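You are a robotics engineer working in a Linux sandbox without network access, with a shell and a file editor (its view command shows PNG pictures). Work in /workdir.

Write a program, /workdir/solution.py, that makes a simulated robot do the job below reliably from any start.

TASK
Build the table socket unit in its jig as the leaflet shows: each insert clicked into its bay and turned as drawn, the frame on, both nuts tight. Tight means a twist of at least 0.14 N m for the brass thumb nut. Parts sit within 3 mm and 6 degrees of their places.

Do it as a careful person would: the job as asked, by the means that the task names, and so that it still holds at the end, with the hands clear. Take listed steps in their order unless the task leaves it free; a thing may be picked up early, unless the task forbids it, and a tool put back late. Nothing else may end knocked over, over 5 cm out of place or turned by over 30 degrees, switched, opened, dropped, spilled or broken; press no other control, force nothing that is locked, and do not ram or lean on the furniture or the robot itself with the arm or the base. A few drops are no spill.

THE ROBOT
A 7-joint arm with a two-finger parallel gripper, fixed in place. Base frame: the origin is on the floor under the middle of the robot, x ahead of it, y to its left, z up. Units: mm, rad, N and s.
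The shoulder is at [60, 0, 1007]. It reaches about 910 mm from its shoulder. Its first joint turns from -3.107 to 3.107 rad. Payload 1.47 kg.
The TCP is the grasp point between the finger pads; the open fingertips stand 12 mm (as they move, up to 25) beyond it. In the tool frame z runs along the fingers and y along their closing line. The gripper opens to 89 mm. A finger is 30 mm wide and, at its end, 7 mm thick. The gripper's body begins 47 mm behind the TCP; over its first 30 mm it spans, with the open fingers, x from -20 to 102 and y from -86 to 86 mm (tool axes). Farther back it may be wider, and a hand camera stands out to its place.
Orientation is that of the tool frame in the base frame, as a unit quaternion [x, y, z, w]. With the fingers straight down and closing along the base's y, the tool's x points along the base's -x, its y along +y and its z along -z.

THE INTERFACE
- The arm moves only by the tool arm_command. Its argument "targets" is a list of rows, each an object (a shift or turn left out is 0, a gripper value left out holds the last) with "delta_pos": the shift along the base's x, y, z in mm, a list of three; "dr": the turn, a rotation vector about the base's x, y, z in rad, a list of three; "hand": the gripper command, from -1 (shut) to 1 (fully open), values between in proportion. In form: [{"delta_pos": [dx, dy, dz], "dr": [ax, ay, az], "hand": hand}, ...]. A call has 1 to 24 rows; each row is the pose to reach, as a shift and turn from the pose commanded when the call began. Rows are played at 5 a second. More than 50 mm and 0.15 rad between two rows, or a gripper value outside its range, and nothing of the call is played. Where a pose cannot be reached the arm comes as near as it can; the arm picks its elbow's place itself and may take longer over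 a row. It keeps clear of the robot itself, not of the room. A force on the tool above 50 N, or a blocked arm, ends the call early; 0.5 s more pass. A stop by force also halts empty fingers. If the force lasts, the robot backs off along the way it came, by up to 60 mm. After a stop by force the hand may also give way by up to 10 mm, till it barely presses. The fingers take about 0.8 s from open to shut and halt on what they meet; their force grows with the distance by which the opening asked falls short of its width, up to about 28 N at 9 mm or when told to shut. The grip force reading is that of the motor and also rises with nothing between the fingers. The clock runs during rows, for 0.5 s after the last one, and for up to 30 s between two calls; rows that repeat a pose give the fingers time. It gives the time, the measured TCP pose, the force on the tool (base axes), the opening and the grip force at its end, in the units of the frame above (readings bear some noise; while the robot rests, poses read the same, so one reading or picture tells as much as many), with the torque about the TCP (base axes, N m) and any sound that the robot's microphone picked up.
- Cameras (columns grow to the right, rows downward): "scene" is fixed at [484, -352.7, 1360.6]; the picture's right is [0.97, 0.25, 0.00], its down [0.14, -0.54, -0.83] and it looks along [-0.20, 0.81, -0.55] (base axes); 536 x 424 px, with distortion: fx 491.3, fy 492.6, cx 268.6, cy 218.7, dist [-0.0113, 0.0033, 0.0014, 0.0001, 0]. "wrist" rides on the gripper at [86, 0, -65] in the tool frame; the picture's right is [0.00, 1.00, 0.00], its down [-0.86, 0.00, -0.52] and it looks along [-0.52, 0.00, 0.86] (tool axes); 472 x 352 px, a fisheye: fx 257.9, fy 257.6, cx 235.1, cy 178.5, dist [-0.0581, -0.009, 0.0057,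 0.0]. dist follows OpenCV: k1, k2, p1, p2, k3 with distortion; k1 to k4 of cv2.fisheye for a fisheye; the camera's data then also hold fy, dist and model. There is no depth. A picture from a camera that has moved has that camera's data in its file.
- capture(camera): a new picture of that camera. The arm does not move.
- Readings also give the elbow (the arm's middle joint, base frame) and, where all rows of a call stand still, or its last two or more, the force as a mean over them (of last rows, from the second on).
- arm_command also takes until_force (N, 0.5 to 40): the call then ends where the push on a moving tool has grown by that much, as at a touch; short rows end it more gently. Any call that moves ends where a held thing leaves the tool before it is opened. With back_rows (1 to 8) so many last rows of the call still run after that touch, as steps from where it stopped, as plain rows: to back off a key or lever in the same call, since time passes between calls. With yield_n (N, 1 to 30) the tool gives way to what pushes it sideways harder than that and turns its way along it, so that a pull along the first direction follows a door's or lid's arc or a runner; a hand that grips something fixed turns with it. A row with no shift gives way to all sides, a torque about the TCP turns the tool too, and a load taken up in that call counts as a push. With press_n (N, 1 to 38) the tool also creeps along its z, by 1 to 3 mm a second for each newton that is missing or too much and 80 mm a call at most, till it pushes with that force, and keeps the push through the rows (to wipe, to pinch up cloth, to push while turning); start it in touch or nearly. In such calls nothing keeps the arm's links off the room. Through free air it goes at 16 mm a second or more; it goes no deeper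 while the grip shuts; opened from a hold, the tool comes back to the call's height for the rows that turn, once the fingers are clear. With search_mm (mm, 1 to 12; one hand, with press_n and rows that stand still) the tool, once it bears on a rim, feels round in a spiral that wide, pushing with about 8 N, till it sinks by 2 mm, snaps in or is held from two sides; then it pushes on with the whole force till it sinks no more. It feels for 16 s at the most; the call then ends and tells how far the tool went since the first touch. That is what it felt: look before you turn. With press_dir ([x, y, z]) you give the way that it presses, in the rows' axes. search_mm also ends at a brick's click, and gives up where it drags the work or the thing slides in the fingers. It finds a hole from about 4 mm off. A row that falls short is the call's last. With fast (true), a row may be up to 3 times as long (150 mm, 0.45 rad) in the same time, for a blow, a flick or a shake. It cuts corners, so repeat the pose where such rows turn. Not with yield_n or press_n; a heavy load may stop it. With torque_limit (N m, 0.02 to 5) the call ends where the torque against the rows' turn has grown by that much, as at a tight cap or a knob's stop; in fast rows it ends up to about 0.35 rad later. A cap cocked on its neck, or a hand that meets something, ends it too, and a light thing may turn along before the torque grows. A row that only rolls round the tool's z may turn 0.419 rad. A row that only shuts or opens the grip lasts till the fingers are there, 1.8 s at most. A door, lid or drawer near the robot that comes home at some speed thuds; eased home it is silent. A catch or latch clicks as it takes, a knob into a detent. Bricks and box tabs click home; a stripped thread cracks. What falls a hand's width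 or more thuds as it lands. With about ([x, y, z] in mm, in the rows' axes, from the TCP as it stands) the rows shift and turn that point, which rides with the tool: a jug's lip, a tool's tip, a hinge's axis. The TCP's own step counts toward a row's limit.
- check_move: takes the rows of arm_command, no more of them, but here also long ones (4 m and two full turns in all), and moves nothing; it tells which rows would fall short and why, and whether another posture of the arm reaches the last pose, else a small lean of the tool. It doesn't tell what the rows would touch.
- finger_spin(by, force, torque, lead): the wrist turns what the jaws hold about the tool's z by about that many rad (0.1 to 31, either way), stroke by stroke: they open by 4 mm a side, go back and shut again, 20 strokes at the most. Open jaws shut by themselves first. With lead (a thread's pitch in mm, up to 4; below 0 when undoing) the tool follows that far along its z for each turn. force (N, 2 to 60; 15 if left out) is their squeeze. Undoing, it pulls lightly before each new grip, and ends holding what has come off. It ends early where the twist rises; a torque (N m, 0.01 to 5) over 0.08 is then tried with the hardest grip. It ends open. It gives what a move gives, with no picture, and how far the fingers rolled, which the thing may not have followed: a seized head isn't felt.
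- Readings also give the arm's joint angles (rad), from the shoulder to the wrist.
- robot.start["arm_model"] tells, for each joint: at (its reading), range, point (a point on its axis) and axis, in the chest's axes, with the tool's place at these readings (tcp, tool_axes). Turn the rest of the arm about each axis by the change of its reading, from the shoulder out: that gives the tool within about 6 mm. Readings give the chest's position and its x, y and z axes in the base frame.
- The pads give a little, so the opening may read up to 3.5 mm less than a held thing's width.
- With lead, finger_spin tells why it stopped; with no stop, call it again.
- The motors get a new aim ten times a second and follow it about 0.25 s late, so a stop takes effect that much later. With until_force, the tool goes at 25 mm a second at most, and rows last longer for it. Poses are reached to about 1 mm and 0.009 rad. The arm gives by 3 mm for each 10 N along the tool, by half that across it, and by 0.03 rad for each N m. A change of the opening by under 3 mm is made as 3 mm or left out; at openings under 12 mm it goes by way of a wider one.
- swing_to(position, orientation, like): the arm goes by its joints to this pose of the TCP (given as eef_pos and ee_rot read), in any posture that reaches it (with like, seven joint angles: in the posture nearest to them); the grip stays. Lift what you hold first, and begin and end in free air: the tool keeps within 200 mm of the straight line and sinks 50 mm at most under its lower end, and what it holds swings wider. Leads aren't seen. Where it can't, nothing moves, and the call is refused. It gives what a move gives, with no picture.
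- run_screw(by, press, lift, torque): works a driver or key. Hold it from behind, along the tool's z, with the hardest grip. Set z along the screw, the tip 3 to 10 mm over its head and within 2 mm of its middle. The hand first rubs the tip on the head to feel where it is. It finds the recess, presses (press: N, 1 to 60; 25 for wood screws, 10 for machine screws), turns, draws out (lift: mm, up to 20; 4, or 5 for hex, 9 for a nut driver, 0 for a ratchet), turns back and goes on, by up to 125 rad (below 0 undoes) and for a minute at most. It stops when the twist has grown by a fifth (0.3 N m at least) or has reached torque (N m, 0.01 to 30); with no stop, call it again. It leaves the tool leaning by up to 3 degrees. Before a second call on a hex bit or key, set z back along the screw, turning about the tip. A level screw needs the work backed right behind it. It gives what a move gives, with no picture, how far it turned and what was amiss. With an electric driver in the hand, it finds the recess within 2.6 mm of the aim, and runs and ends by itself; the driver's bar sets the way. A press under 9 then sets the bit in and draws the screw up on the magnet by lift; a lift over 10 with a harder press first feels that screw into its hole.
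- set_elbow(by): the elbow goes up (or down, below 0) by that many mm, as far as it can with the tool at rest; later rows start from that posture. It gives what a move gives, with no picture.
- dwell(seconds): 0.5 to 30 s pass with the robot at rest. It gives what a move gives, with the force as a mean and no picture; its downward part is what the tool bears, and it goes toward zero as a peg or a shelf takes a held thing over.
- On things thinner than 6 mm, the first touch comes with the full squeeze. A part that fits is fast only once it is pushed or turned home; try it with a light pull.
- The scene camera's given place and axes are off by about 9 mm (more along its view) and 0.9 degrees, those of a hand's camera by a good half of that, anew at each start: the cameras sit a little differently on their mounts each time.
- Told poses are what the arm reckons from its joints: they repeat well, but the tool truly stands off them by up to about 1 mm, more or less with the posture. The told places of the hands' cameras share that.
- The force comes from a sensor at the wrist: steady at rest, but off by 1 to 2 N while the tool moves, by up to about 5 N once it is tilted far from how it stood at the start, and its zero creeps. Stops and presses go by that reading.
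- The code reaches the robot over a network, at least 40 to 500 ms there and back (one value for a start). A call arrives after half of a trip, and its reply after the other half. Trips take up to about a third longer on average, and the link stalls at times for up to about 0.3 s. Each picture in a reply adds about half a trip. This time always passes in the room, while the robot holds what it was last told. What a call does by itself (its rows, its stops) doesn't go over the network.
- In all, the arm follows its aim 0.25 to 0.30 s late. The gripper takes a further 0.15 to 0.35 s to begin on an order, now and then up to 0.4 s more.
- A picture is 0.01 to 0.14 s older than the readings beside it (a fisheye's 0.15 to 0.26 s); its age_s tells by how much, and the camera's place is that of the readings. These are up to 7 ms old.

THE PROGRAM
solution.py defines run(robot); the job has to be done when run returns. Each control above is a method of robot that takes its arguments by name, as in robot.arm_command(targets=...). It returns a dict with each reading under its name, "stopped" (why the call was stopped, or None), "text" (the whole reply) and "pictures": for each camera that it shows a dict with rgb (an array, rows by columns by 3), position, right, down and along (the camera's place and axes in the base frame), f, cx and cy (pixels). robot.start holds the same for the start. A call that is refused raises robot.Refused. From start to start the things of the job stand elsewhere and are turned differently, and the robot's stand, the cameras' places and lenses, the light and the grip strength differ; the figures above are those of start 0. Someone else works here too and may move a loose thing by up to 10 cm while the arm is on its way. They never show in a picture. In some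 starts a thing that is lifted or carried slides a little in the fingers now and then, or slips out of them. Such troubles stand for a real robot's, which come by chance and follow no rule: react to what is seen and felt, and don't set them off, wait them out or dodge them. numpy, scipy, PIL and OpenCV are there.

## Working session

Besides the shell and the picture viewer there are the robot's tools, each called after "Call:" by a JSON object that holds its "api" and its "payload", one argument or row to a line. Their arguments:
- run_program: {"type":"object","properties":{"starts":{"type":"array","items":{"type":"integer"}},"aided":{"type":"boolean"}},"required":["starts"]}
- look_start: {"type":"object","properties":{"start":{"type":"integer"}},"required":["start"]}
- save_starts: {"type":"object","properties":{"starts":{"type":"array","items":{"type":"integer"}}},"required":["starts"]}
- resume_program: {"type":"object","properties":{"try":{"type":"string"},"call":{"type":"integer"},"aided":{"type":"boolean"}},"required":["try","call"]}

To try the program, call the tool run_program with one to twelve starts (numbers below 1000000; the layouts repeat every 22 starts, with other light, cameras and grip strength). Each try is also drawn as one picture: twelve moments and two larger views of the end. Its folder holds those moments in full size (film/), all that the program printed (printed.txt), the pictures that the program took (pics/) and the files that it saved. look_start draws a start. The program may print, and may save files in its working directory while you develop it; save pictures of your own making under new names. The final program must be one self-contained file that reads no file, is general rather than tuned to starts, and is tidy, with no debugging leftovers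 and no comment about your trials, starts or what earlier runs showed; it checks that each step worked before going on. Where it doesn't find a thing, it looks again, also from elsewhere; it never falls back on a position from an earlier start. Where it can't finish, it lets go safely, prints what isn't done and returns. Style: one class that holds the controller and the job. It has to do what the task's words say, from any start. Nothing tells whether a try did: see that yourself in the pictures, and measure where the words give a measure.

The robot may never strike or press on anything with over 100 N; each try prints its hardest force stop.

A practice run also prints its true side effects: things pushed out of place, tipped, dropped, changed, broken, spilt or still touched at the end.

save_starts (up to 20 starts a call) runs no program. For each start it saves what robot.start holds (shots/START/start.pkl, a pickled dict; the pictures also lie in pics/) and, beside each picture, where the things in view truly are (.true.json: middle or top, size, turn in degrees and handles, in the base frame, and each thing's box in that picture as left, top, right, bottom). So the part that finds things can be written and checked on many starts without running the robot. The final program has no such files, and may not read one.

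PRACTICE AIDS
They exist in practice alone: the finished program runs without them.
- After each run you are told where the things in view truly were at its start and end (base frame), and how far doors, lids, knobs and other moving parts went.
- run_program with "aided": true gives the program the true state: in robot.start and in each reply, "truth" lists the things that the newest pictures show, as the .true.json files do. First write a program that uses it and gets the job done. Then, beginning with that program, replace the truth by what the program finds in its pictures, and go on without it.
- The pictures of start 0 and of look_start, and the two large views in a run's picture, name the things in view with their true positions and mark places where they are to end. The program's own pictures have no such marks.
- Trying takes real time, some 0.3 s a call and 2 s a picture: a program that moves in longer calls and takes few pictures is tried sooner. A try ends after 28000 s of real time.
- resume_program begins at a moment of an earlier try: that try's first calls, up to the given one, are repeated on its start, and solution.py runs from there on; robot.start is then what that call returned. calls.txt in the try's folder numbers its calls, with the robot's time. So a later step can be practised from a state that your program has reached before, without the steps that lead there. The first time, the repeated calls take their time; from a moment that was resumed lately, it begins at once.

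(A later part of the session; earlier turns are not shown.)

```bash
cd /workdir && cat src/g_job.py
```

```text
# ------------------------------------------------------------------ the job

BENCH_GUESS = 740.0
CRUISE = 128.0                  # height of the TCP above the bench while it travels
CARRY = 50.0                    # height of a carried part's underside: above anything that lies about
SLIDE = 10.0                    # how far a part may have slid down in the fingers
LOOKOUTS = [[(-220, -130), (40, -130), (300, -130)], [(-120, -200), (170, -200)],
            [(-280, -50), (-60, -40), (160, -40), (340, -50)]]


class SocketUnitJob:
    """The arm's controller and the job.  The bench's axes: x along the housing, y away from the robot."""

    def __init__(self, robot):
        self.robot, self.reading = robot, robot.start
        self.troubles = (RuntimeError, ValueError, robot.Refused)
        self.arm = make_arm(robot.start)
        self.mount = np.zeros(6)
        camera = make_view(robot.start['pictures']['wrist'])
        self.seat = (camera.place - self.tool()[1]) @ camera.axes
        self.bench = (np.eye(3), BENCH_GUESS * Z)
        self.sense = 1
        self.fixtures, self.ground = [], rectangle(314, 74).tolist()
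        self.inserts = [self.new_part(name, shape, bay) for name, shape, bay in INSERTS]
        self.frame = self.new_part('face frame', FRAME)
        self.nuts = [self.new_part(f'{side} thumb nut', NUT, x) for side, x in (('left', -STUD_X), ('right', STUD_X))]
        self.board = self.new_part('nut board', BOARD)
        self.parts = self.inserts + [self.frame] + self.nuts
        self.held = None

    @staticmethod
    def new_part(name, shape, x=0.0):
        return Record(name=name, shape=shape, x=x, R=None, p=None, share=0.0, read=False,
                      doubtful=False, absent=[], missed=[], placed=False, done=False)

    def run(self):
        try:
            self.find_jig()
            views = self.look_around(LOOKOUTS[0])
            self.fit_housing(views, 10)
            self.map_fixtures(views)
            self.measure_housing(views)
            self.map_fixtures(views)
            self.identify(views, self.parts + [self.board])
            for part in self.parts:
                if part.p is None:
                    self.locate(part)
            for part in self.inserts:
                self.install(part, self.seat_insert)
            self.install(self.frame, self.seat_frame)
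            for nut in self.nuts:
                self.install(nut, self.screw_nut)
        except self.troubles as trouble:
            print('Stopping:', trouble)
        self.stand_clear()
        missing = [part.name for part in self.parts if not part.done]
        print('Not done: ' + ', '.join(missing) if missing else 'The socket unit is built.')

    # -------------------------------------------------------------- places

    def on_bench(self, x, y, z=0.0):
        return self.bench[1] + self.bench[0] @ np.array([x, y, z], float)

    def in_bench(self, p):
        return (p - self.bench[1]) @ self.bench[0]

    def stance_at(self, x, y, z, yaw=90.0, tilt=0.0):
        return np.array([*self.on_bench(x, y, z), bearing(self.bench[0][:, 0]) + np.radians(yaw), np.radians(tilt)])

    def loose(self):
        return [part for part in self.parts + [self.board] if part.p is not None and not part.placed]

    @staticmethod
    def box_of(part):
        return part.R, part.p, part.shape.size / 2

    def boxes_of(self, part):
        """Closer than one box: the frame without its window, the board with its pegs."""
        if part is self.frame:
            return [block(np.multiply(low, [side, side, 1]), (126 * side, 29 * side, 6), part.R, part.p)
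                    for side in (1, -1) for low in ((-126, 23, -6), (96, -29, -6))]
        pegs = [block((-28, -4, 0), (28, 4, 11), part.R, part.p)] if part is self.board else []
        return [self.box_of(part)] + pegs

    def things(self, but=None):
        return self.fixtures + [box for part in self.parts + [self.board]
                                if part.p is not None and part is not but for box in self.boxes_of(part)]

    def obstacles(self, but=None):
        """The fixtures, the parts, and fences beyond the stretch of bench on which things were seen."""
        boxes = self.things(but)
        for side in (1, -1):
            end = max([300.0] + [side * x for x, _ in self.ground])
            boxes += [block((side * (end + 65), -400, 0), (side * 2000, 600, 45), *self.bench),
                      block((side * (end + 140), -100, 0), (side * 2000, 600, 265), *self.bench)]
        return boxes

    def gap_round(self, shape, R, p, boxes):
        return clearance(R[None], p[None], [block(-shape.size / 2, shape.size / 2)], boxes)[0]

    def room(self, stances, opening, but=None, load=None):
        """For many stances: the gap to the nearest obstacle, below 0 where the hand meets the bench."""
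        R, p = pose_of(stances)
        boxes = hand_boxes(opening)
        top = block((-2000, -2000, -100), (2000, 2000, 0), *self.bench)
        gap = clearance(R, p, boxes + ([load] if load else []), self.obstacles(but))
        return np.where(clearance(R, p, boxes, [top]) > 1.5, gap, np.minimum(gap, -6.0))

    # -------------------------------------------------------------- moving

    def tool(self):
        return Rotation.from_quat(self.reading['ee_rot']).as_matrix(), np.array(self.reading['eef_pos'], float)

    def stance(self):
        return stance_of(*self.tool())

    def play(self, stances, **options):
        """Runs the tool through the stances; False if something stopped it."""
        R0, p0 = self.tool()
        for first in range(0, len(stances), 22):
            R, p = pose_of(stances[first:first + 22])
            rows = [dict(delta_pos=shift.tolist(), dr=turn.tolist()) for shift, turn in zip(p - p0, turn_of(R @ R0.T))]
            self.reading = self.robot.arm_command(targets=rows, **options)
            if self.reading['stopped']:
                if "robot's body" in self.reading['stopped']:
                    self.reading = self.robot.set_elbow(by=30)
                return False
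            R0, p0 = R[-1], p[-1]
        return True

    def glide(self, goal, step=20.0, **options):
        """A short straight move."""
        now = self.stance()
        goal = np.array([*goal[:3], now[3] + wrap(goal[3] - now[3]), goal[4]])
        return self.play(between([now, goal, goal], step), **options)

    def miss(self, goal):
        (R, p), (Rg, pg) = self.tool(), pose_of(goal)
        return np.linalg.norm(p - pg) + 130 * np.linalg.norm(turn_of(R @ Rg.T))

    def settle(self, goal, within=0.6):
        for _ in range(3):
            if self.miss(goal) > within:
                self.glide(goal)

    def feel_down(self, goal, force=5.0, step=4.0):
        """Lowers the tool to the goal; False if it touched something on the way."""
        return self.glide(goal, step, until_force=force)

    def sink(self, goal, force):
        """Lowers the tool, giving way sideways, till it bears on something with about this force.

        Gives how far above the goal it ends.
        """
        free, borne = np.array(self.reading['force']), 0
        self.feel_down(goal, force, 1.5)
        for _ in range(14):
            push, now = self.reading['force'] - free, self.stance()
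            borne += push[2] > 0.6 * force
            if now[2] < goal[2] + 1.2 or borne == 2 or self.has_slipped():
                break
            down = min(0.3 * (force - push[2]), now[2] - goal[2])
            self.glide(np.array([*(now[:3] + [*(0.2 * push[:2]), -down]), *goal[3:]]))
        return self.stance()[2] - goal[2]

    def rise(self, by):
        goal = raised(self.stance(), by)
        for _ in range(3):
            if self.stance()[2] < goal[2] - 2:
                self.glide(goal, 12.0)

    def grip(self, opening):
        hand = float(np.clip((opening - 44.8) / 44, -1, 1))
        self.reading = self.robot.arm_command(targets=[dict(hand=hand)])

    def length_of(self, keys):
        """A way's length; with a part in the fingers, what lies over the unit counts fourfold."""
        x, y, _ = self.in_bench(between(keys, 5.0, np.inf)[:, :3]).T
        return len(x) + 3 * bool(self.held) * np.sum((np.abs(x) < 150) & (np.abs(y) < 60))

    def route(self, goal):
        """Key stances from here to the goal: up, across (round the unit or leaflet if need be) and down."""
        ends = [self.stance(), goal.copy()]
        for end in ends:
            outward = bearing(end[:3] - self.arm.points[0])
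            end[3] = outward + wrap(end[3] - outward)
        load, heights = None, [CRUISE, CRUISE + 60]
        if self.held:
            R, middle, half = self.box_of(self.held.load)
            load = R, middle + SLIDE / 2 * Z, half + SLIDE / 2 * np.abs(R[2])
            ups = pose_of(np.array(ends))[0][:, 2]
            heights.insert(0, CARRY + max(np.abs(up @ R) @ half - up @ middle for up in ups))
        best = (-np.inf, None)
        for height, slant in product(heights, (1, 0)):
            ways = []
            for end in ends:
                top = raised(end, max(self.bench[1][2] + height - end[2], 0))
                x, y, z = self.in_bench(top[:3])
                ways.append([[top, np.array([*self.on_bench(*by, z), end[3], slant * end[4]])]
                             for by in ((x, y), (x, -80), (x, 75), (np.clip(x, -100, 150), -80))])
            routes = [np.array([ends[0], *out, *back[::-1], ends[1]]) for out, back in product(*ways)]
            for keys in sorted(routes, key=self.length_of):
                path = between(keys[1:-1], 25.0)
                joints, ease = postures(self.arm, path)
                smooth = len(path) < 2 or np.abs(np.diff(joints, axis=0)).max() < 0.6
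                gap = self.room(path, self.reading['grip_width'], load=load).min()
                merit = min(gap, 100 * ease.min()) if smooth else -50.0
                if merit > 3:
                    return keys
                best = max(best, (merit, keys), key=lambda way: way[0])
        if best[0] < -8:
            raise RuntimeError('there is no clear way for the hand')
        return best[1]

    def go_along(self, keys):
        step = 25.0 if self.held else 40.0
        return self.play(np.concatenate([between(keys[:2], 15.0), between(keys[1:-1], step),
                                         between([*keys[-2:], keys[-1]], 15.0)]))

    def travel(self, goal):
        """Goes to a stance in free air; False if the held part was lost on the way."""
        twisted = abs(self.reading['joint angles'][2]) > 1.8 and not self.held
        for attempt in range(4):
            if twisted and not attempt or attempt == 2:
                self.straighten_arm()
            if self.go_along(self.route(goal)):
                self.lift_elbow(goal)
                self.settle(goal, 2.0)
            if self.held and not self.still_holding():
                return False
            if self.miss(goal) < 5:
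                return True
            self.rise(25)
        raise RuntimeError('the hand does not get where it should')

    def lift_elbow(self, stance):
        """Keeps the elbow from drifting out to the side."""
        joints = np.array([postures(self.arm, stance[None])[0][0], self.reading['joint angles']])
        best, now = forward(self.arm, joints)[2][:, 3, 2]
        if best - now > 25:
            self.reading = self.robot.set_elbow(by=float(best - now))

    def straighten_arm(self):
        """Brings the arm back to its usual posture, high up between the robot and the jig."""
        outward = bearing(self.bench[1] - self.arm.points[0])
        x, y, _ = self.arm.points[0] + 380 * spin(Z, outward)[:, 0]
        goal = np.array([x, y, self.bench[1][2] + 300, outward, 0])
        if any(self.go_along(self.route(goal)) for _ in range(3)):
            R, p = pose_of(goal)
            self.reading = self.robot.swing_to(position=p.tolist(), like=postures(self.arm, goal[None])[0][0].tolist(),
                                               orientation=Rotation.from_matrix(R).as_quat().tolist())

    # -------------------------------------------------------------- seeing

    def look(self):
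        self.reading = self.robot.dwell(seconds=0.5)
        view = make_view(self.robot.capture(camera='wrist')['pictures']['wrist'])
        view.place, view.mount = self.tool()[1] + view.axes @ self.seat, self.mount
        hide_fingers(view, *self.tool(), self.reading['grip_width'])
        view.bare = bare_bench(view)
        view.plain = np.median(view.tone[view.bare], 0)
        return view

    def look_around(self, lookouts):
        """Pictures straight down from high above the bench."""
        views = []
        for x, y in lookouts:
            stance = self.stance_at(x, y, 280, tilt=31)
            if postures(self.arm, stance[None])[1][0] > 0.05:
                self.travel(stance)
                views.append(self.look())
        return views

    def set_bench(self, yaw, p):
        away = spin(Z, yaw)[:, 1] @ (p - self.arm.points[0]) > 0
        self.bench = (spin(Z, yaw if away else yaw + np.pi), p)

    def find_jig(self):
        shoulder = self.arm.points[0] * [1, 1, 0] + BENCH_GUESS * Z
        scene = make_view(self.robot.start['pictures']['scene'])
        guesses = [spot_jig(scene, shoulder + 250 * X, 800)[1:]]
        guesses += [(a - np.pi / 2, shoulder + 520 * spin(Z, a)[:, 0]) for a in np.radians([45, 10, 80, -25])]
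        self.grip(OPEN)
        for yaw, p in guesses:
            self.set_bench(yaw, p)
            for view in self.look_around([(0, -130)]):
                self.set_bench(*spot_jig(view, p, 420)[1:])
                R, p, share = fit([view], BAYS, *self.bench, (10, 10, 10, 0.002, 0.002, 0.05), reaches=(8, 6, 4, 3, 2))
                if share > 0.6:
                    self.set_bench(bearing(R[:, 0]), p)
                    return
        raise RuntimeError('the housing is not to be seen')

    def fit_housing(self, views, height_known):
        R, p, share = calibrate(views, *self.bench, height_known, self.mount)
        if share < 0.6:
            raise RuntimeError('the housing does not look as it should')
        self.set_bench(bearing(R[:, 0]), p)

    def map_fixtures(self, views):
        """The jig with the housing, and the one tall thing near it: the leaning leaflet and its prop."""
        self.fixtures = [block(low, high, *self.bench) for low, high in JIG]
        grid = np.array(list(product(range(-280, 281, 14), range(50, 240, 8), np.radians(range(-15, 16, 3)))))
        R, p = self.bench[0] @ spin(Z, grid[:, 2]), self.bench[1] + grid[:, :2] @ self.bench[0].T[:2]
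        thin = Record(outline=LEAFLET.outline[::2], hue=LEAFLET.hue)
        k = sum(agreement(view, thin, R, p, 7.0) for view in views).argmax()
        R, p, share = fit(views, LEAFLET, R[k], p[k], (10, 10, 1, 0.01, 0.01, 0.05), reaches=(8, 5, 3, 2))
        if share > 0.3:
            self.fixtures += [block((-216, -3, -4), (216, 60, 305), R @ spin(X, -np.arcsin(LEAN[1])), p),
< truncated lines 312-591 >
...art.p - p) @ R * [1, 0, 1])
                self.held = Record(part=part, load=load, width=width)
                part.p, part.doubtful, part.missed = None, False, []
                return True
            self.grip(grasp.opening)
        self.rise(45)
        self.grip(OPEN)
        return False

    def carrying(self, R, p):
        """The stance that brings the held part to the pose (R, p)."""
        stance = stance_of(R @ self.held.load.R.T, p)
        stance[:3] -= pose_of(stance)[0] @ self.held.load.p
        return stance

    def free_stance(self, tilt, avoid):
        """Where to set the held part down with this tilt: on free bench, ready for its next grasp."""
        part, load, (_, _, level) = self.held.part, self.held.load, self.bench[1]
        hull = cv2.convexHull(np.array(self.ground, np.float32))
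        spots = np.array([self.on_bench(x, y) for x, y in product(range(-400, 401, 20), range(-220, 201, 20))
                          if cv2.pointPolygonTest(hull, (x, y), True) > -10])
        now, half = self.stance(), part.shape.size / 2
        yaws = now[3] + wrap(ALL_ROUND)
        spot, yaw = np.repeat(spots, len(yaws), 0), np.tile(yaws, len(spots))
        R = tool_axes(yaw, tilt)
        lying = R @ load.R
        middle = spot + height_of(part.shape, lying)[:, None] / 2 * Z
        gap = clearance(lying, middle, [block(-half, half)], self.obstacles(), 45.0)
        stances = np.column_stack([middle - R @ load.p, yaw, np.full(len(yaw), tilt)])
        lowest = level + lowest_tip(tilt) + finger_reach(self.held.width) * np.cos(tilt)
        stances[:, 2] = np.maximum(stances[:, 2], lowest)
        cost = (np.linalg.norm(stances[:, :2] - now[:2], axis=1) / 150 + 0.3 * np.abs(yaw - now[3]) - gap / 15
                + np.abs(np.linalg.norm((spot - self.arm.points[0])[:, :2], axis=1) - 500) / 200)
        for at in avoid:
            cost += 5 * (np.linalg.norm(stances[:, :2] - at[:2], axis=1) < 60)
        order = np.array([k for k in np.argsort(cost) if gap[k] > 10], int)
        fallback = None
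        for batch in np.array_split(order, len(order) // 150 + 1):
            if not len(batch):
                break
            low = stances[batch]
            top = raised(low, level + CRUISE - low[:, 2])
            ease = postures(self.arm, np.concatenate([low, top]))[1].reshape(2, -1).min(0)
            room = np.min([self.room(low, self.held.width + 16), self.room(top, OPEN),
                           self.room(raised(low, self.waiting_height(low)), OPEN)], 0)
            for k in batch[(ease > 0.25) & (room > 7)][:30]:
                turns = [np.eye(3)] if part.shape is NUT else [np.eye(3), spin(Z, np.pi)]
                fallback = stances[k] if fallback is None else fallback
                if all(self.best_grasp(part, working_grasps(part.shape, lying[k] @ turn, middle[k])) for turn in turns):
                    return stances[k]
        if fallback is None:
            raise RuntimeError(f'there is no room to set the {part.name} down')
        return fallback

    def set_down(self, tilt=None):
        """Lays the held part on free bench: with this tilt of the tool, or else one that levels it.

        A part that has slid in the fingers touches early; it is let go there and looked at with care.
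        """
        part, tried = self.held.part, []
        if tilt is None:
            tilts = np.linspace(*TIP_TILTS, 181)
            tilt = tilts[np.abs((tool_axes(0.0, tilts) @ self.held.load.R)[:, 2]).max(1).argmax()]
        for _ in range(4):
            stance = self.free_stance(tilt, tried)
            tried.append(stance)
            if not self.travel(raised(stance, self.waiting_height(stance) + 12)):
                return
            self.follow_others(self.look(), None)
            if self.room(stance[None], self.held.width + 16, load=self.box_of(self.held.load))[0] > 2:
                break
        else:
            raise RuntimeError(f'the {part.name} cannot be set down')
        near = raised(stance, 5.0)
        if self.feel_down(near, 3.0) or not self.has_slipped() and self.feel_down(near, 3.0):
            self.feel_down(raised(stance, -2.5), 2.5, 1.5)
        if self.still_holding():
            part.doubtful = self.stance()[2] > stance[2] + 10 or part.shape is NUT and abs(tilt) > 0.25
            self.let_go(self.held.width + 16)
            self.rise(self.waiting_height(stance))
            self.grip(OPEN)

    def fetch(self, part):
        """Ends with the part in the fingers as it is to be fitted; on the way it is moved or stood up."""
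        for _ in range(20):
            self.locate(part)
            if self.fell_home(part):
                return
            ready = part.read and is_level(part.R) and len(part.missed) % 4 < 3
            grasp = ready and self.best_grasp(part, working_grasps(part.shape, part.R, part.p))
            grasp = grasp or self.best_grasp(part, shifting_grasps(part.shape, part.R, part.p))
            if not grasp and self.make_room(part):
                continue
            grasp = grasp or self.best_grasp(part, shifting_grasps(part.shape, part.R, part.p, SKEWS), -3.0)
            if not grasp:
                raise RuntimeError(f'there is no room to take hold of the {part.name}')
            if self.pick(part, grasp):
                if grasp.purpose == 'fit':
                    return
                self.set_down(grasp.later_tilt)
        raise RuntimeError(f'the {part.name} cannot be picked up')

    def make_room(self, part):
        """Moves the nearest part that can be moved out of the fingers' way; False if there is none."""
        box = self.box_of(part)
        others = [(gap_between(*box, *self.box_of(other)), k, other) for k, other in enumerate(self.loose())
                  if other is not part and other is not self.board]
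        for gap, _, other in sorted(others):
            if gap < 60:
                self.locate(other)
                grasp = self.best_grasp(other, shifting_grasps(other.shape, other.R, other.p))
                if grasp:
                    if self.pick(other, grasp):
                        self.set_down(grasp.later_tilt)
                    return True
        return False

    # -------------------------------------------------------------- building

    def install(self, part, fasten):
        """Fetches and fastens the part; while it is still loose, a mishap means starting over with it."""
        mishaps = 0
        for _ in range(12):
            try:
                self.fetch(part)
                part.done = fasten(part)
                print(f'{part.name}:', 'fitted' if part.done else 'not in its place, taking it anew')
                if part.done:
                    return
                if self.held:
                    self.set_down()
            except self.troubles as trouble:
                mishaps += 1
                if part.placed or mishaps == 3:
                    raise
                print('Starting over:', trouble)
                self.stand_clear()
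                part.doubtful = True
        raise RuntimeError(f'the {part.name} does not go in')

    def home_of(self, part, bottom):
        """The part's pose in the unit, its underside at this height, turned as suits the hand."""
        p = self.on_bench(self.sense * part.x, 0, bottom + part.shape.size[2] / 2)
        if part.shape.marked and not part.shape.hollow:
            return self.bench[0] @ spin(Z, np.pi * (self.sense < 0)), p
        poses = self.bench[0] @ spin(Z, np.radians(np.arange(0, 360, 90 if part.shape is NUT else 180)))
        joints = postures(self.arm, np.array([self.carrying(R, p) for R in poses]))[0]
        return poses[np.abs(joints[:, 6]).argmin()], p

    def fell_home(self, part):
        """Whether an insert or the frame that slipped has dropped into its place, turned as drawn."""
        (x, y, z), (way, _, face) = self.in_bench(part.p), np.diag(self.bench[0].T @ part.R)
        way = self.sense * way if part.shape.marked and not part.shape.hollow else abs(way)
        proud = z + part.shape.size[2] / 2 - SEATED_TOP
        return (part.shape is not NUT and part.read and min(way, face) > 0.99
                and np.hypot(x - self.sense * part.x, y) < 3 and abs(proud) < (12 if part.shape.marked else 2.5))

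    def check_hold(self):
        """Looks whether the frame or nut still sits in the fingers as it was taken."""
        view, load, (R, p) = self.look(), self.held.load, self.tool()
        slides = np.arange(-4, 11)[:, None] * R[:, 2]
        k = agreement(view, load.shape, R @ load.R, p + R @ load.p + slides, 1.0).argmax()
        spread = (3, 0.5, 3, 0.005, 0.03, 0.005) if load.shape is FRAME else (0.2, 0.7, 2, 0.005, 0.005, 0.005)
        Rn, pn, share = fit([view], load.shape, R @ load.R, p + R @ load.p + slides[k], spread, R, (5, 3, 2, 2))
        pitch, slide = turn_of(R.T @ Rn @ load.R.T)[1], ((pn - p) @ R - load.p) * [1, 0, 1]
        if np.linalg.norm(slide) < 2.5 and abs(pitch) < 0.02:
            return share > 0.3
        if share > 0.45:
            load.R, load.p = spin(Y, pitch) @ load.R, load.p + slide
        return False

    def lower_into(self, stance, depth, force):
        """Lowers the part from just above the stance to `depth` under it; gives how far under it got."""
        if self.feel_down(raised(stance, 11.0)) and self.feel_down(raised(stance, 4.0)):
            self.settle(raised(stance, 3.0), 0.45)
        if not self.has_slipped():
            self.sink(raised(stance, -depth), force)
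        return stance[2] - self.stance()[2]

    def feel_in(self, part, bottom, depth, enough, force):
        """Carries the part to its place and lowers it from where its underside is at `bottom`.

        Where it bears on a rim before it is `enough` down, it is tried again round about.
        """
        stance = self.carrying(*self.home_of(part, bottom))
        if not self.travel(raised(stance, max(SEATED_TOP - bottom, 0) + SLIDE + 5)):
            return False
        for x, y in ((0, 0), (0, 0), (1.3, 0), (-1.3, 0), (0, 1.3), (0, -1.3), (1.5, 1.5), (-1.5, -1.5)):
            if not part.shape.marked and not self.check_hold():
                break
            reached = self.lower_into(stance + [*(self.bench[0] @ [x, y, 0]), 0, 0], depth, force)
            if not self.still_holding():
                return False
            if reached > enough:
                return True
            self.rise(max(reached, 0) + 12)
        return False

    def mark_placed(self, part, bottom):
        part.R, part.p = self.bench[0], self.on_bench(self.sense * part.x, 0, bottom + part.shape.size[2] / 2)
        part.placed = True

    def over_unit(self, x, z, yaw):
        """The stance that has the fingertips, as they stand, at this place along the unit."""
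        return np.array([*self.on_bench(x, 0, z + finger_reach(self.reading['grip_width'])), yaw, 0])

    def touch(self, x, z, yaw, force, depth=4.0):
        """Feels for a top that should be at height z; gives how far it stands proud."""
        level = self.over_unit(x, z, yaw)
        self.feel_down(raised(level, depth + 1), force)
        return self.sink(raised(level, -depth), force) - depth

    def seat_insert(self, part):
        if self.held:
            lowest = (RIM if part.shape.hollow else SEATED_TOP) + 1.5
            fingertips = RIM + 16 - (finger_reach(self.held.width) - self.held.load.p[2])
            if not self.feel_in(part, RIM, min(fingertips - lowest, 15.0), 6.3, 7.0):
                return False
            self.let_go(self.held.width + 8)
            self.rise(20)
        self.mark_placed(part, SEATED_TOP - 32)
        self.click_home(part)
        self.rise(30)
        self.grip(OPEN)
        return True

    def click_home(self, part):
        """Pushes on the insert's face with the fingertips till it clicks."""
        self.grip(31 if part.shape.hollow else 0)
        now = self.stance()
        turn = wrap(2 * (self.stance_at(0, 0, 0, 0 if part.shape.hollow else 90)[3] - now[3])) / 2
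        seated, clicked = self.over_unit(self.sense * part.x, SEATED_TOP, now[3] + turn), False
        if self.miss(seated) > 40:
            self.travel(raised(seated, 25.0))
        for force in (30, 36, 38):
            self.settle(raised(seated, 14.0), 1.0)
            self.feel_down(seated, 5.0, 2.0)
            self.reading = self.robot.arm_command(targets=[dict(delta_pos=[0, 0, 0])] * 12, press_n=force, yield_n=3)
            clicked, proud = clicked or 'snap' in self.reading['text'], self.stance()[2] - seated[2]
            self.rise(10)
            if clicked and proud < 2 or force == 38 and proud < 0.5:
                return
        raise RuntimeError(f'the {part.name} does not click home')

    def seat_frame(self, part):
        if self.held:
            depth = STUD_TOP - RIM + 1
            if not self.feel_in(part, STUD_TOP, depth, depth - 8, 5.0):
                return False
            self.let_go(self.held.width + 12)
            self.rise(45)
        self.mark_placed(part, RIM)
        self.grip(0)
        yaw = self.stance_at(0, 0, 0)[3]
        for x in (-97, 97):
            self.travel(self.over_unit(x, SEATED_TOP + 30, yaw))
            if self.touch(x, SEATED_TOP, yaw, 10.0) > 2.0:
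                part.placed, part.doubtful = False, True
            self.rise(30)
        self.grip(OPEN)
        return part.placed

    def screw_nut(self, nut):
        depth = STUD_TOP - NUT_START + 0.7
        if not self.feel_in(nut, STUD_TOP, depth, 5.0, 6.0):
            return False
        self.held = None
        self.mark_placed(nut, SEATED_TOP)
        for _ in range(6):
            self.reading = self.robot.finger_spin(by=25, force=15, torque=0.2, lead=0.8)
            if 'rose to the torque' in self.reading['text']:
                break
            if 'nothing' in self.reading['text']:
                nut.placed, nut.doubtful = False, True
                self.rise(40)
                self.grip(OPEN)
                return False
        else:
            raise RuntimeError(f'the {nut.name} does not get tight')
        self.rise(25)
        self.grip(0)
        yaw = self.stance()[3]
        if self.touch(self.sense * nut.x, SEATED_TOP + 14, yaw, 4.0) > 2.0:
            raise RuntimeError(f'the {nut.name} is not down on the frame')
        self.rise(30)
        self.grip(OPEN)
        return True

    def stand_clear(self):
        """Puts down what is held, if need be right under the hand, and goes up."""
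        try:
            if self.held:
                self.set_down()
        except self.troubles:
            if self.held:
                self.feel_down(raised(self.stance(), self.bench[1][2] - self.stance()[2]), 3.0)
                self.held.part.doubtful = True
                self.let_go(self.held.width + 14)
        self.rise(max(self.bench[1][2] + 170 - self.stance()[2], 0))
        self.grip(OPEN)


def run(robot):
    SocketUnitJob(robot).run()
```

```bash
cd /workdir && cat src/f_grasp.py
```

```text
# ------------------------------------------------------------------ grasps
# purpose: 'fit' holds the part as it goes into the unit, 'tip' stands it up, 'shift' moves it.

TIP_TILTS = np.radians([-35.0, 55.0])
TOPPLE_TILT = np.radians(-20.0)     # from here an upturned nut sinks on to its rim by itself
SHIFT_TILTS = np.radians([0, 12, -12, 22, -22, 32, -32, 42, 52])
SKEWS = np.radians([0, 12, -12, 24, -24])
ALL_ROUND = np.radians(np.arange(0, 360, 15))
FINGER_ROOMS = (8.0, 5.0, 3.0)


def lowest_tip(tilt):
    """How high the middle of the fingertips has to stay for their lower corner to clear the ground."""
    return 2.7 + 15.5 * np.abs(np.sin(tilt))


def make_grasp(shape, R, p, yaw, tilt, tip, purpose, cost=0.0, later_tilt=None):
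    """A grasp that brings the middle of the fingertips to `tip`, told from the part's middle."""
    axes = tool_axes(yaw, tilt)
    closing = np.abs(axes[:, 1] @ R)
    if shape is NUT:
        closing = np.array([np.hypot(*closing[:2]), 0, closing[2]])
    width = float(closing @ shape.size)
    stance = np.array([*(p + tip - axes[:, 2] * finger_reach(width)), yaw, tilt])
    cost += abs(tilt) * (purpose != 'tip') + 4 * np.arccos(min(closing.max(), 1))
    return Record(stance=stance, width=width, purpose=purpose, cost=cost, later_tilt=later_tilt)


def upright_grasps(shape, R, p, yaws, tilts, depths, offsets, purpose):
    """Grasps from above, the fingertips so deep under the top; the first depth and offset are best."""
    half = height_of(shape, R) / 2
    return [make_grasp(shape, R, p, yaw, tilt,
                       offset * spin(Z, yaw)[:, 0] + max(half - depth, lowest_tip(tilt) - half) * Z,
                       purpose, abs(offset - offsets[0]) / 60 + abs(depth - depths[0]) / 12)
            for yaw, tilt, depth, offset in product(yaws, tilts, depths, offsets)]


def nut_grasps(R, p, yaws, tilt, purpose, later_tilt=None):
    """Low grasps, moved along so that the pads, however they slant, cover the nut's head."""
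    head, grasps = NUT_HEAD * R[:, 2], []
    for yaw, offset, lift in product(yaws, range(-13, 14, 2), (0, 4, 9) if purpose == 'shift' else (0,)):
        tip = head * [1, 1, 0] + offset * spin(Z, yaw)[:, 0] + (lowest_tip(tilt) + lift - height_of(NUT, R) / 2) * Z
        aside, _, beyond = (head + 2 * Z - tip) @ tool_axes(yaw, tilt)
        cover = min(-beyond, 15 - abs(aside), 5)
        if cover > 1.5:
            grasps.append(make_grasp(NUT, R, p, yaw, tilt, tip, purpose, abs(aside) / 40 - 0.3 * cover
                                     + (later_tilt or 0), later_tilt))
    return grasps


def level_yaws(R):
    return bearing(R[:, np.abs(R[2]).argmin()]) + np.arange(4) * np.pi / 2


def fitting_grasps(shape, R, p):
    """Slim inserts across their width, the camera on the label's side; mains across their earth clips."""
    along, across = bearing(R[:, 0]), bearing(R[:, 1])
    if shape is NUT:
        return upright_grasps(shape, R, p, ALL_ROUND, [0], [10], [0], 'fit')
    if shape is FRAME:
        return upright_grasps(shape, R, p, [along, along + np.pi], [0], [10], [17, 5, 30, -10], 'fit')
    if shape.hollow:
        return upright_grasps(shape, R, p, [along, along + np.pi], [0], [10], [0], 'fit')
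    return upright_grasps(shape, R, p, [across], [0], [9], [0], 'fit')


def tipping_grasps(shape, R, p):
    """Slanted grasps that turn a part by a right angle: its top up, or from below to the side."""
    rising = 2 if abs(R[2, 2]) < 0.5 else 0
    side, grasps = unit(R[:, rising] * [1, 1, 0]), []
    for (tilt, later), yaw in ((TIP_TILTS, bearing(side)), (TIP_TILTS[::-1], bearing(-side))):
        if shape is NUT and rising:
            grasps += nut_grasps(R, p, [yaw], tilt, 'tip', later)
        elif shape is NUT:
            grasps += nut_grasps(R, p, ALL_ROUND, tilt, 'tip', max(later, TOPPLE_TILT))
        else:
            up = max(-3.0, lowest_tip(tilt) + 0.5 - height_of(shape, R) / 2)
            out = max(-3.0, lowest_tip(later) + 0.5 - shape.size[rising] / 2)
            grasps.append(make_grasp(shape, R, p, yaw, tilt, up * Z + out * side, 'tip', 0, later))
    return grasps


def shifting_grasps(shape, R, p, skews=(0.0,)):
    """Any grasps that will do to move a part, however it lies; a skew grasp turns the part as it shuts."""
    if shape is NUT:
        yaws = level_yaws(R)[0] + ALL_ROUND
        return [grasp for tilt in SHIFT_TILTS for grasp in nut_grasps(R, p, yaws, tilt, 'shift')]
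    if shape is not FRAME:
        yaws = np.add.outer(level_yaws(R), skews).ravel()
        return upright_grasps(shape, R, p, yaws, SHIFT_TILTS, [20, 15, 10, 7, 4.5], [0, 8, -8, 15, -15], 'shift')
    grasps = []
    for way, slant, offset in product((R[:, 0], -R[:, 0]), SHIFT_TILTS[:2 + len(skews)], range(-105, 106, 15)):
        yaw, pitch = bearing(way), np.arcsin(way[2])
        down = tool_axes(yaw, pitch)[:, 2]
        tip = offset * way + (np.abs(down @ R) @ shape.size / 2 - lowest_tip(slant)) * down
        grasps.append(make_grasp(shape, R, p, yaw, pitch + slant, tip, 'shift', abs(offset) / 60))
    return grasps


def working_grasps(shape, R, p):
    return fitting_grasps(shape, R, p) if R[2, 2] > 0.8 else tipping_grasps(shape, R, p)
```

```bash
cd /workdir && sed -n 310,595p src/g_job.py
```

```text
        if share > 0.3:
            self.fixtures += [block((-216, -3, -4), (216, 60, 305), R @ spin(X, -np.arcsin(LEAN[1])), p),
                              block((-216, 55, 0), (216, 200, 90), R, p), block((-216, 100, 0), (216, 190, 180), R, p)]

    def measure_housing(self, views):
        """Close looks from all sides and a touch on the rim place the housing and the camera's seat."""
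        close = []
        for place in ((45, 0, 135, 0), (0, -25, 135, 90), (-45, 0, 135, 180), (0, 10, 135, -50), (0, 10, 135, 230),
                      (0, -105, 120, 90, 31)):
            stance = self.stance_at(*place)
            if postures(self.arm, stance[None])[1][0] > 0.1 and self.room(stance[None], OPEN)[0] > 8:
                self.travel(stance)
                close.append(self.look())
        self.fit_housing(views + close, 10)
        self.grip(50)
        yaw = bearing(self.bench[0][:, 0])
        self.travel(self.over_unit(0, RIM + 15, yaw))
        proud = self.touch(0, RIM, yaw, 4.0, 10.0)
        if abs(proud) > 8.5:
            raise RuntimeError("the housing's rim is not where it is seen")
        self.bench[1][2] += proud
        self.rise(40)
        self.grip(OPEN)
        self.fit_housing(close, 0.05)
        self.sense = max((1, -1), key=lambda sense: self.orange_mark(views + close, sense))

    def orange_mark(self, views, sense):
        """How orange the housing's wall is where the mark belongs, were the housing turned this way."""
        wall = np.array([self.on_bench(sense * x, sense * -28, z) for x in range(-118, -85, 2) for z in (26, 30, 34)])
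        facing = [view for view in views if sense * self.in_bench(view.place)[1] < -45]
        return max([np.sort(np.log(sample(v.tone, project(v, wall)) + 1) @ (X - Z))[-6] for v in facing] + [0.2])

    def sightings(self, view, part, near=None):
        """Fits of the part's shape to likely places in a picture: (R, p, share) each."""
        (R, p), shape = self.bench, part.shape
        around = (view.place if near is None else near) * [1, 1, 0] + p * Z
        reach = 340 if near is None else 200 + shape.anchor
        spots = patches(view, shape, R, around, reach)
        if not shape.anchor:
            spots = np.concatenate([lumps(view, R, around, reach), spots])
        x, y, _ = self.in_bench(spots).T
        keep = (np.abs(x) < 520) & (np.abs(y) < 300)
        for box in self.fixtures:
            keep &= ~hides(camera_pose(view)[1], box, spots)
        tried = []
        for spot in spots[keep]:
            if all(np.linalg.norm((spot - at)[:2]) > 8 for at in tried):
                if shape.anchor or has_colour(view, shape, R, spot):
                    tried.append(spot)
        found = [match(view, shape, spot, p[2]) for spot in tried[:12]]
        return [seen for seen in found if shape is FRAME or has_colour(view, shape, *seen[:2])]

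    def claim(self, part, R, p, share):
        """Takes a sighting as the part's pose, unless something better seen already fills that place."""
        others = [box for other in self.loose() if other is not part and other.share > share - 0.1
                  and {id(other.shape), id(part.shape)} != {id(NUT), id(BOARD)} for box in self.boxes_of(other)]
        if others and self.gap_round(part.shape, R, p, others) < -5:
            return False
        part.R, part.p, part.share = R, p, share
        return True

    def identify(self, views, parts):
        """Gives each part its best sighting; places where a close look found nothing count for less."""
        found = [(part, R, p, share - 0.12 * sum(np.linalg.norm(p - at) < 20 for at in part.absent))
                 for part in parts for view in views for R, p, share in self.sightings(view, part)]
        for part, R, p, share in sorted(found, key=lambda f: -f[3]):
            if part.p is None and share > (0.74 if part.shape.grey else 0.62):
                if self.claim(part, R, p, share) and share > 0.8:
                    self.ground.append(self.in_bench(p)[:2].tolist())

    def search(self, part):
        """Sets the part's pose to one likely place after another: seen from high above, or in the unit."""
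        for lookouts in LOOKOUTS * 2:
            views = self.look_around(lookouts)
            for view in views:
                self.follow_others(view, part, 260)
            self.identify(views, [other for other in self.parts if other.p is None and not other.placed])
            if part.p is None and views:
                part.R, part.p, _ = sift(views, part.shape, self.resting_spots(part, self.bench[1], (460, 280)), [])
                part.doubtful = True
            yield
            if lookouts is LOOKOUTS[1]:
                for x in (-80, 80):
                    part.R, part.p, part.doubtful = np.eye(3), self.on_bench(x, 0, RIM), True
                    yield
            if lookouts is LOOKOUTS[-1]:
                part.absent = []

    def find_near(self, view, part, least):
        """Finds a part in one picture, at or round the place where it was."""
        before, found = part.p, self.sightings(view, part, part.p)
        if part.shape is FRAME or has_colour(view, part.shape, part.R, part.p):
            found.append(fit_resting(view, part.shape, part.R, part.p))
        merits = [share - 0.12 * (np.linalg.norm(p - before) > 25) - 0.08 * part.shape.grey for _, p, share in found]
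        for k in np.argsort(merits)[::-1]:
            if merits[k] > least and np.linalg.norm(found[k][1] - before) < 170 and self.claim(part, *found[k]):
                return True
        return False

    def follow_others(self, view, but, within=200):
        """Notices neighbours that have been moved."""
        for part in self.loose():
            if part is not but and np.linalg.norm((part.p - view.place)[:2]) < within + part.shape.anchor:
                if sample(view.clear, project(view, part.p)) > 0.99:
                    if fit_resting(view, part.shape, part.R, part.p)[2] < 0.4:
                        self.find_near(view, part, 0.65)

    def resting_spots(self, part, around, reach):
        """Points round a place that the part could fill: near the bench or another thing, inside none."""
        ticks = [np.arange(-far, far + 1, 4.0) for far in reach] + [np.arange(6, 90, 5.0)]
        spots = np.stack(np.meshgrid(*ticks), -1).reshape(-1, 3)
        away, spots = spots[:, 2], spots @ self.bench[0].T + [*around[:2], self.bench[1][2]]
        for k, (R, middle, half) in enumerate(self.things(part)):
            beyond = np.abs((spots - middle) @ R) - half + (6 if k < len(self.fixtures) else -4)
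            away = np.minimum(away, np.linalg.norm(np.maximum(beyond, 0), axis=1))
        for at in part.absent:
            away[np.linalg.norm(spots - at, axis=1) < 20] = 0
        return spots[(away > 1) & (away < min(0.5 * part.shape.size.max() + 8, 80))]

    def study(self, part, views):
        """Finds a part that may lie askew or on other things, from several close pictures."""
        if len(views) < 2:
            return False
        guesses = self.sightings(views[0], part, part.p) + [(part.R, part.p)]
        R, p, share = sift(views, part.shape, self.resting_spots(part, part.p, [125 + part.shape.anchor] * 2), guesses)
        if share < (0.57 if part.shape.grey else 0.47):
            return False
        if part.shape is NUT:
            R = R @ spin(Z, bearing(R[2]))
        resting = self.bench[1][2] + height_of(part.shape, aligned(R, Z)) / 2
        if is_level(R) or abs(p[2] - resting) < 1.5 and np.abs(R[2]).max() > 0.99:
            R, p[2] = aligned(R, Z), resting if p[2] < resting + 2.5 else p[2]
        part.R, part.p, part.share = R, p, share
        return True

    def viewpoint(self, part, tried):
        """A free stance from which the camera sees the part well, and a lying insert's face or back."""
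        distance = 185 if part.shape is not FRAME else 290 if part.doubtful else 230
        yaw, tilt, back = np.array(list(product(np.radians(range(0, 360, 15)), np.radians([0, 15, 30, 45]), (0, 60)))).T
        R = tool_axes(yaw, tilt)
        sight = R @ [-0.5175, 0, 0.8557] * distance + back[:, None] * spin(Z, yaw)[:, :, 0]
        stances = np.column_stack([part.p - sight - R @ CAMERA_SEAT, yaw, tilt])
        ease = postures(self.arm, stances)[1]
        cost = 0.1 * np.abs(wrap(yaw - self.stance()[3])) + tilt + back / 100 - np.minimum(ease, 0.4)
        if abs(part.R[2, 2]) < 0.5 and not tried:
            cost += 10 * np.maximum(0.48 - np.abs(unit(sight) @ part.R[:, 2]), 0)
        if part.shape is FRAME and not tried:
            cost += np.abs(R[:, :, 0] @ part.R[:, 0])
        for box in self.fixtures:
            cost += [2 * hides(eye, box, part.p[None])[0] for eye in part.p - sight]
        for stance in tried:
            cost += 2 * np.maximum(1 - np.abs(wrap(yaw - stance[3])) / 1.6, 0)
        usable = (ease > 0.1) & (np.minimum(self.room(stances, OPEN), self.room(raised(stances, 30), OPEN)) > 5)
        return next((stances[k] for k in np.argsort(cost) if usable[k]), None)

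    def looks_at(self, part, count):
        """Close pictures of a part's place, each from another side."""
        tried, views = [], []
        for _ in range(count):
            tried.append(self.viewpoint(part, tried))
            if tried[-1] is None:
                break
            self.travel(tried[-1])
            views.append(self.look())
        for view in views[:1]:
            self.follow_others(view, part)
        return views

    def locate(self, part):
        """Leaves the part's pose, and for an insert the way its marks face, known.

        One close look does for a part that lies plainly on the bench; in doubt it takes four.
        """
        search = self.search(part)
        for _ in range(16):
            if part.p is None:
                next(search, None)
            if part.p is None:
                break
            before, views = part.p, self.looks_at(part, 4 if part.doubtful else 1)
            if not part.doubtful:
                seen = bool(views) and self.find_near(views[0], part, 0.55)
                if seen and np.linalg.norm(part.p - before) > 25:
                    continue
                part.doubtful = (not seen or part.share < 0.62 or part.shape is NUT and part.R[2, 2] < 0.9
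                                 or self.gap_round(part.shape, part.R, part.p, self.things(part)) < 0.5)
                if part.doubtful:
                    continue
            elif not self.study(part, views):
                part.absent, part.p = part.absent + [before], None
                continue
            self.ground.append(self.in_bench(part.p)[:2].tolist())
            part.absent, part.doubtful, part.read = [], False, True
            if part.shape.marked:
                part.R, part.read = read_marks(views, part.shape, part.R, part.p)
            return
        raise RuntimeError(f'the {part.name} is not to be seen')

    # -------------------------------------------------------------- picking up and setting down

    def waiting_height(self, stances):
        """How far above a low stance the hand waits, clear of anything that lies on the bench."""
        return np.maximum(self.bench[1][2] + 72 - stances[..., 2], 30)

    def best_grasp(self, part, grasps, least_gap=1.2):
        """The grasp with the most room and ease, given the opening to come down with; None if none goes."""
        if not grasps:
            return None
        stances = np.array([grasp.stance for grasp in grasps])
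        above = raised(stances, self.waiting_height(stances))
        top = raised(stances, np.maximum(self.bench[1][2] + CRUISE - stances[:, 2], 30))
        ease = postures(self.arm, np.concatenate([stances, top]))[1].reshape(2, -1).min(0)
        usable = (ease > 0.1) & (np.minimum(self.room(above, OPEN, part), self.room(top, OPEN, part)) > 2)
        usable &= self.room(stances, min(grasp.width for grasp in grasps) + 6, part) > least_gap - 4
        costs = np.array([grasp.cost for grasp in grasps]) - np.minimum(ease, 0.5)
        for stance in part.missed:
            offsets = stances - stance
            apart = np.linalg.norm(offsets[:, :3], axis=1) + 40 * np.abs(wrap(offsets[:, 3:])).sum(1)
            costs += 0.4 * np.maximum(1 - apart / 25, 0)
        best, least = None, np.inf
        for k, spare in product([k for k in np.argsort(costs) if usable[k]], FINGER_ROOMS):
            opening = grasps[k].width + 2 * spare
            if costs[k] - 0.1 * min(spare, 6) < least and opening < OPEN:
                gap = self.room(np.linspace(stances[k], above[k], 4), opening, part).min()
                cost = costs[k] - 0.1 * min(gap, spare, 6) + max(1.2 - gap, 0)
                if gap > least_gap and cost < least:
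                    best, least = Record(**vars(grasps[k]), opening=opening, gap=gap), cost
        return best

    def has_slipped(self):
        return bool(self.held) and (abs(self.reading['grip_width'] - self.held.width) > 4
                                    or 'left the tool' in self.reading['text'])

    def still_holding(self):
        """False, with the part taken to be somewhere under the hand, once it has left the fingers."""
        if self.has_slipped():
            print(f'{self.held.part.name}: slipped from the fingers')
            self.held.part.doubtful = True
            self.let_go(OPEN)
            self.rise(max(self.bench[1][2] + 170 - self.stance()[2], 0))
        return bool(self.held)

    def let_go(self, opening):
        """Opens the fingers; the part is taken to be where it was held."""
        part, load = self.held.part, self.held.load
        R, p = self.tool()
        part.R, part.p, self.held = R @ load.R, p + R @ load.p, None
        part.p[2] = min(part.p[2], self.bench[1][2] + height_of(part.shape, part.R) / 2)
        self.grip(opening)

    def pick(self, part, grasp):
        """Takes the part, after a last look from just above it; False if it was not there or not caught.

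        Where four looks have since shown it at the place of a miss, they count for more than that one.
        """
        borne_out = any(np.linalg.norm((stance - grasp.stance)[:3]) < 25 for stance in part.missed)
        part.doubtful, part.missed = True, part.missed + [grasp.stance]
        self.travel(raised(grasp.stance, self.waiting_height(grasp.stance)))
        view = self.look()
        self.follow_others(view, part)
        R, p, share = fit_resting(view, part.shape, part.R, part.p)
        turn = 0.0 if part.shape is NUT and abs(R[2, 2]) > 0.9 else turn_of(R @ part.R.T)[2]
        stance = np.array([*(p + spin(Z, turn) @ (grasp.stance[:3] - part.p)), grasp.stance[3] + turn, grasp.stance[4]])
        if (share > (0.3 if part.shape is NUT else 0.4) and np.linalg.norm(p - part.p) < 6
                and self.room(stance[None], grasp.opening, part)[0] > min(grasp.gap - 1.2, 0)):
            part.R, part.p = spin(Z, turn) @ part.R, p
        elif borne_out:
            stance = grasp.stance
        else:
            return False
        if grasp.purpose == 'fit' and part.shape.marked and not borne_out:
            _, same_way, same_face = np.diag(read_marks([view], part.shape, part.R, part.p)[0].T @ part.R)
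            if min(same_face, abs(same_way) if part.shape.hollow else same_way) < 0.9:
                return False
        self.grip(grasp.opening)
        if self.feel_down(raised(stance, 6.0)) and self.feel_down(stance):
            self.grip(0)
            width, (R, p) = self.reading['grip_width'], self.tool()
            least = part.shape.size.min() - 2 if grasp.purpose == 'shift' else grasp.width - 4.5
            if least < width < grasp.width + 3:
                load = Record(shape=part.shape, R=aligned(pose_of(stance)[0].T @ part.R, Y),
                              p=(part.p - p) @ R * [1, 0, 1])
                self.held = Record(part=part, load=load, width=width)
                part.p, part.doubtful, part.missed = None, False, []
                return True
            self.grip(grasp.opening)
```

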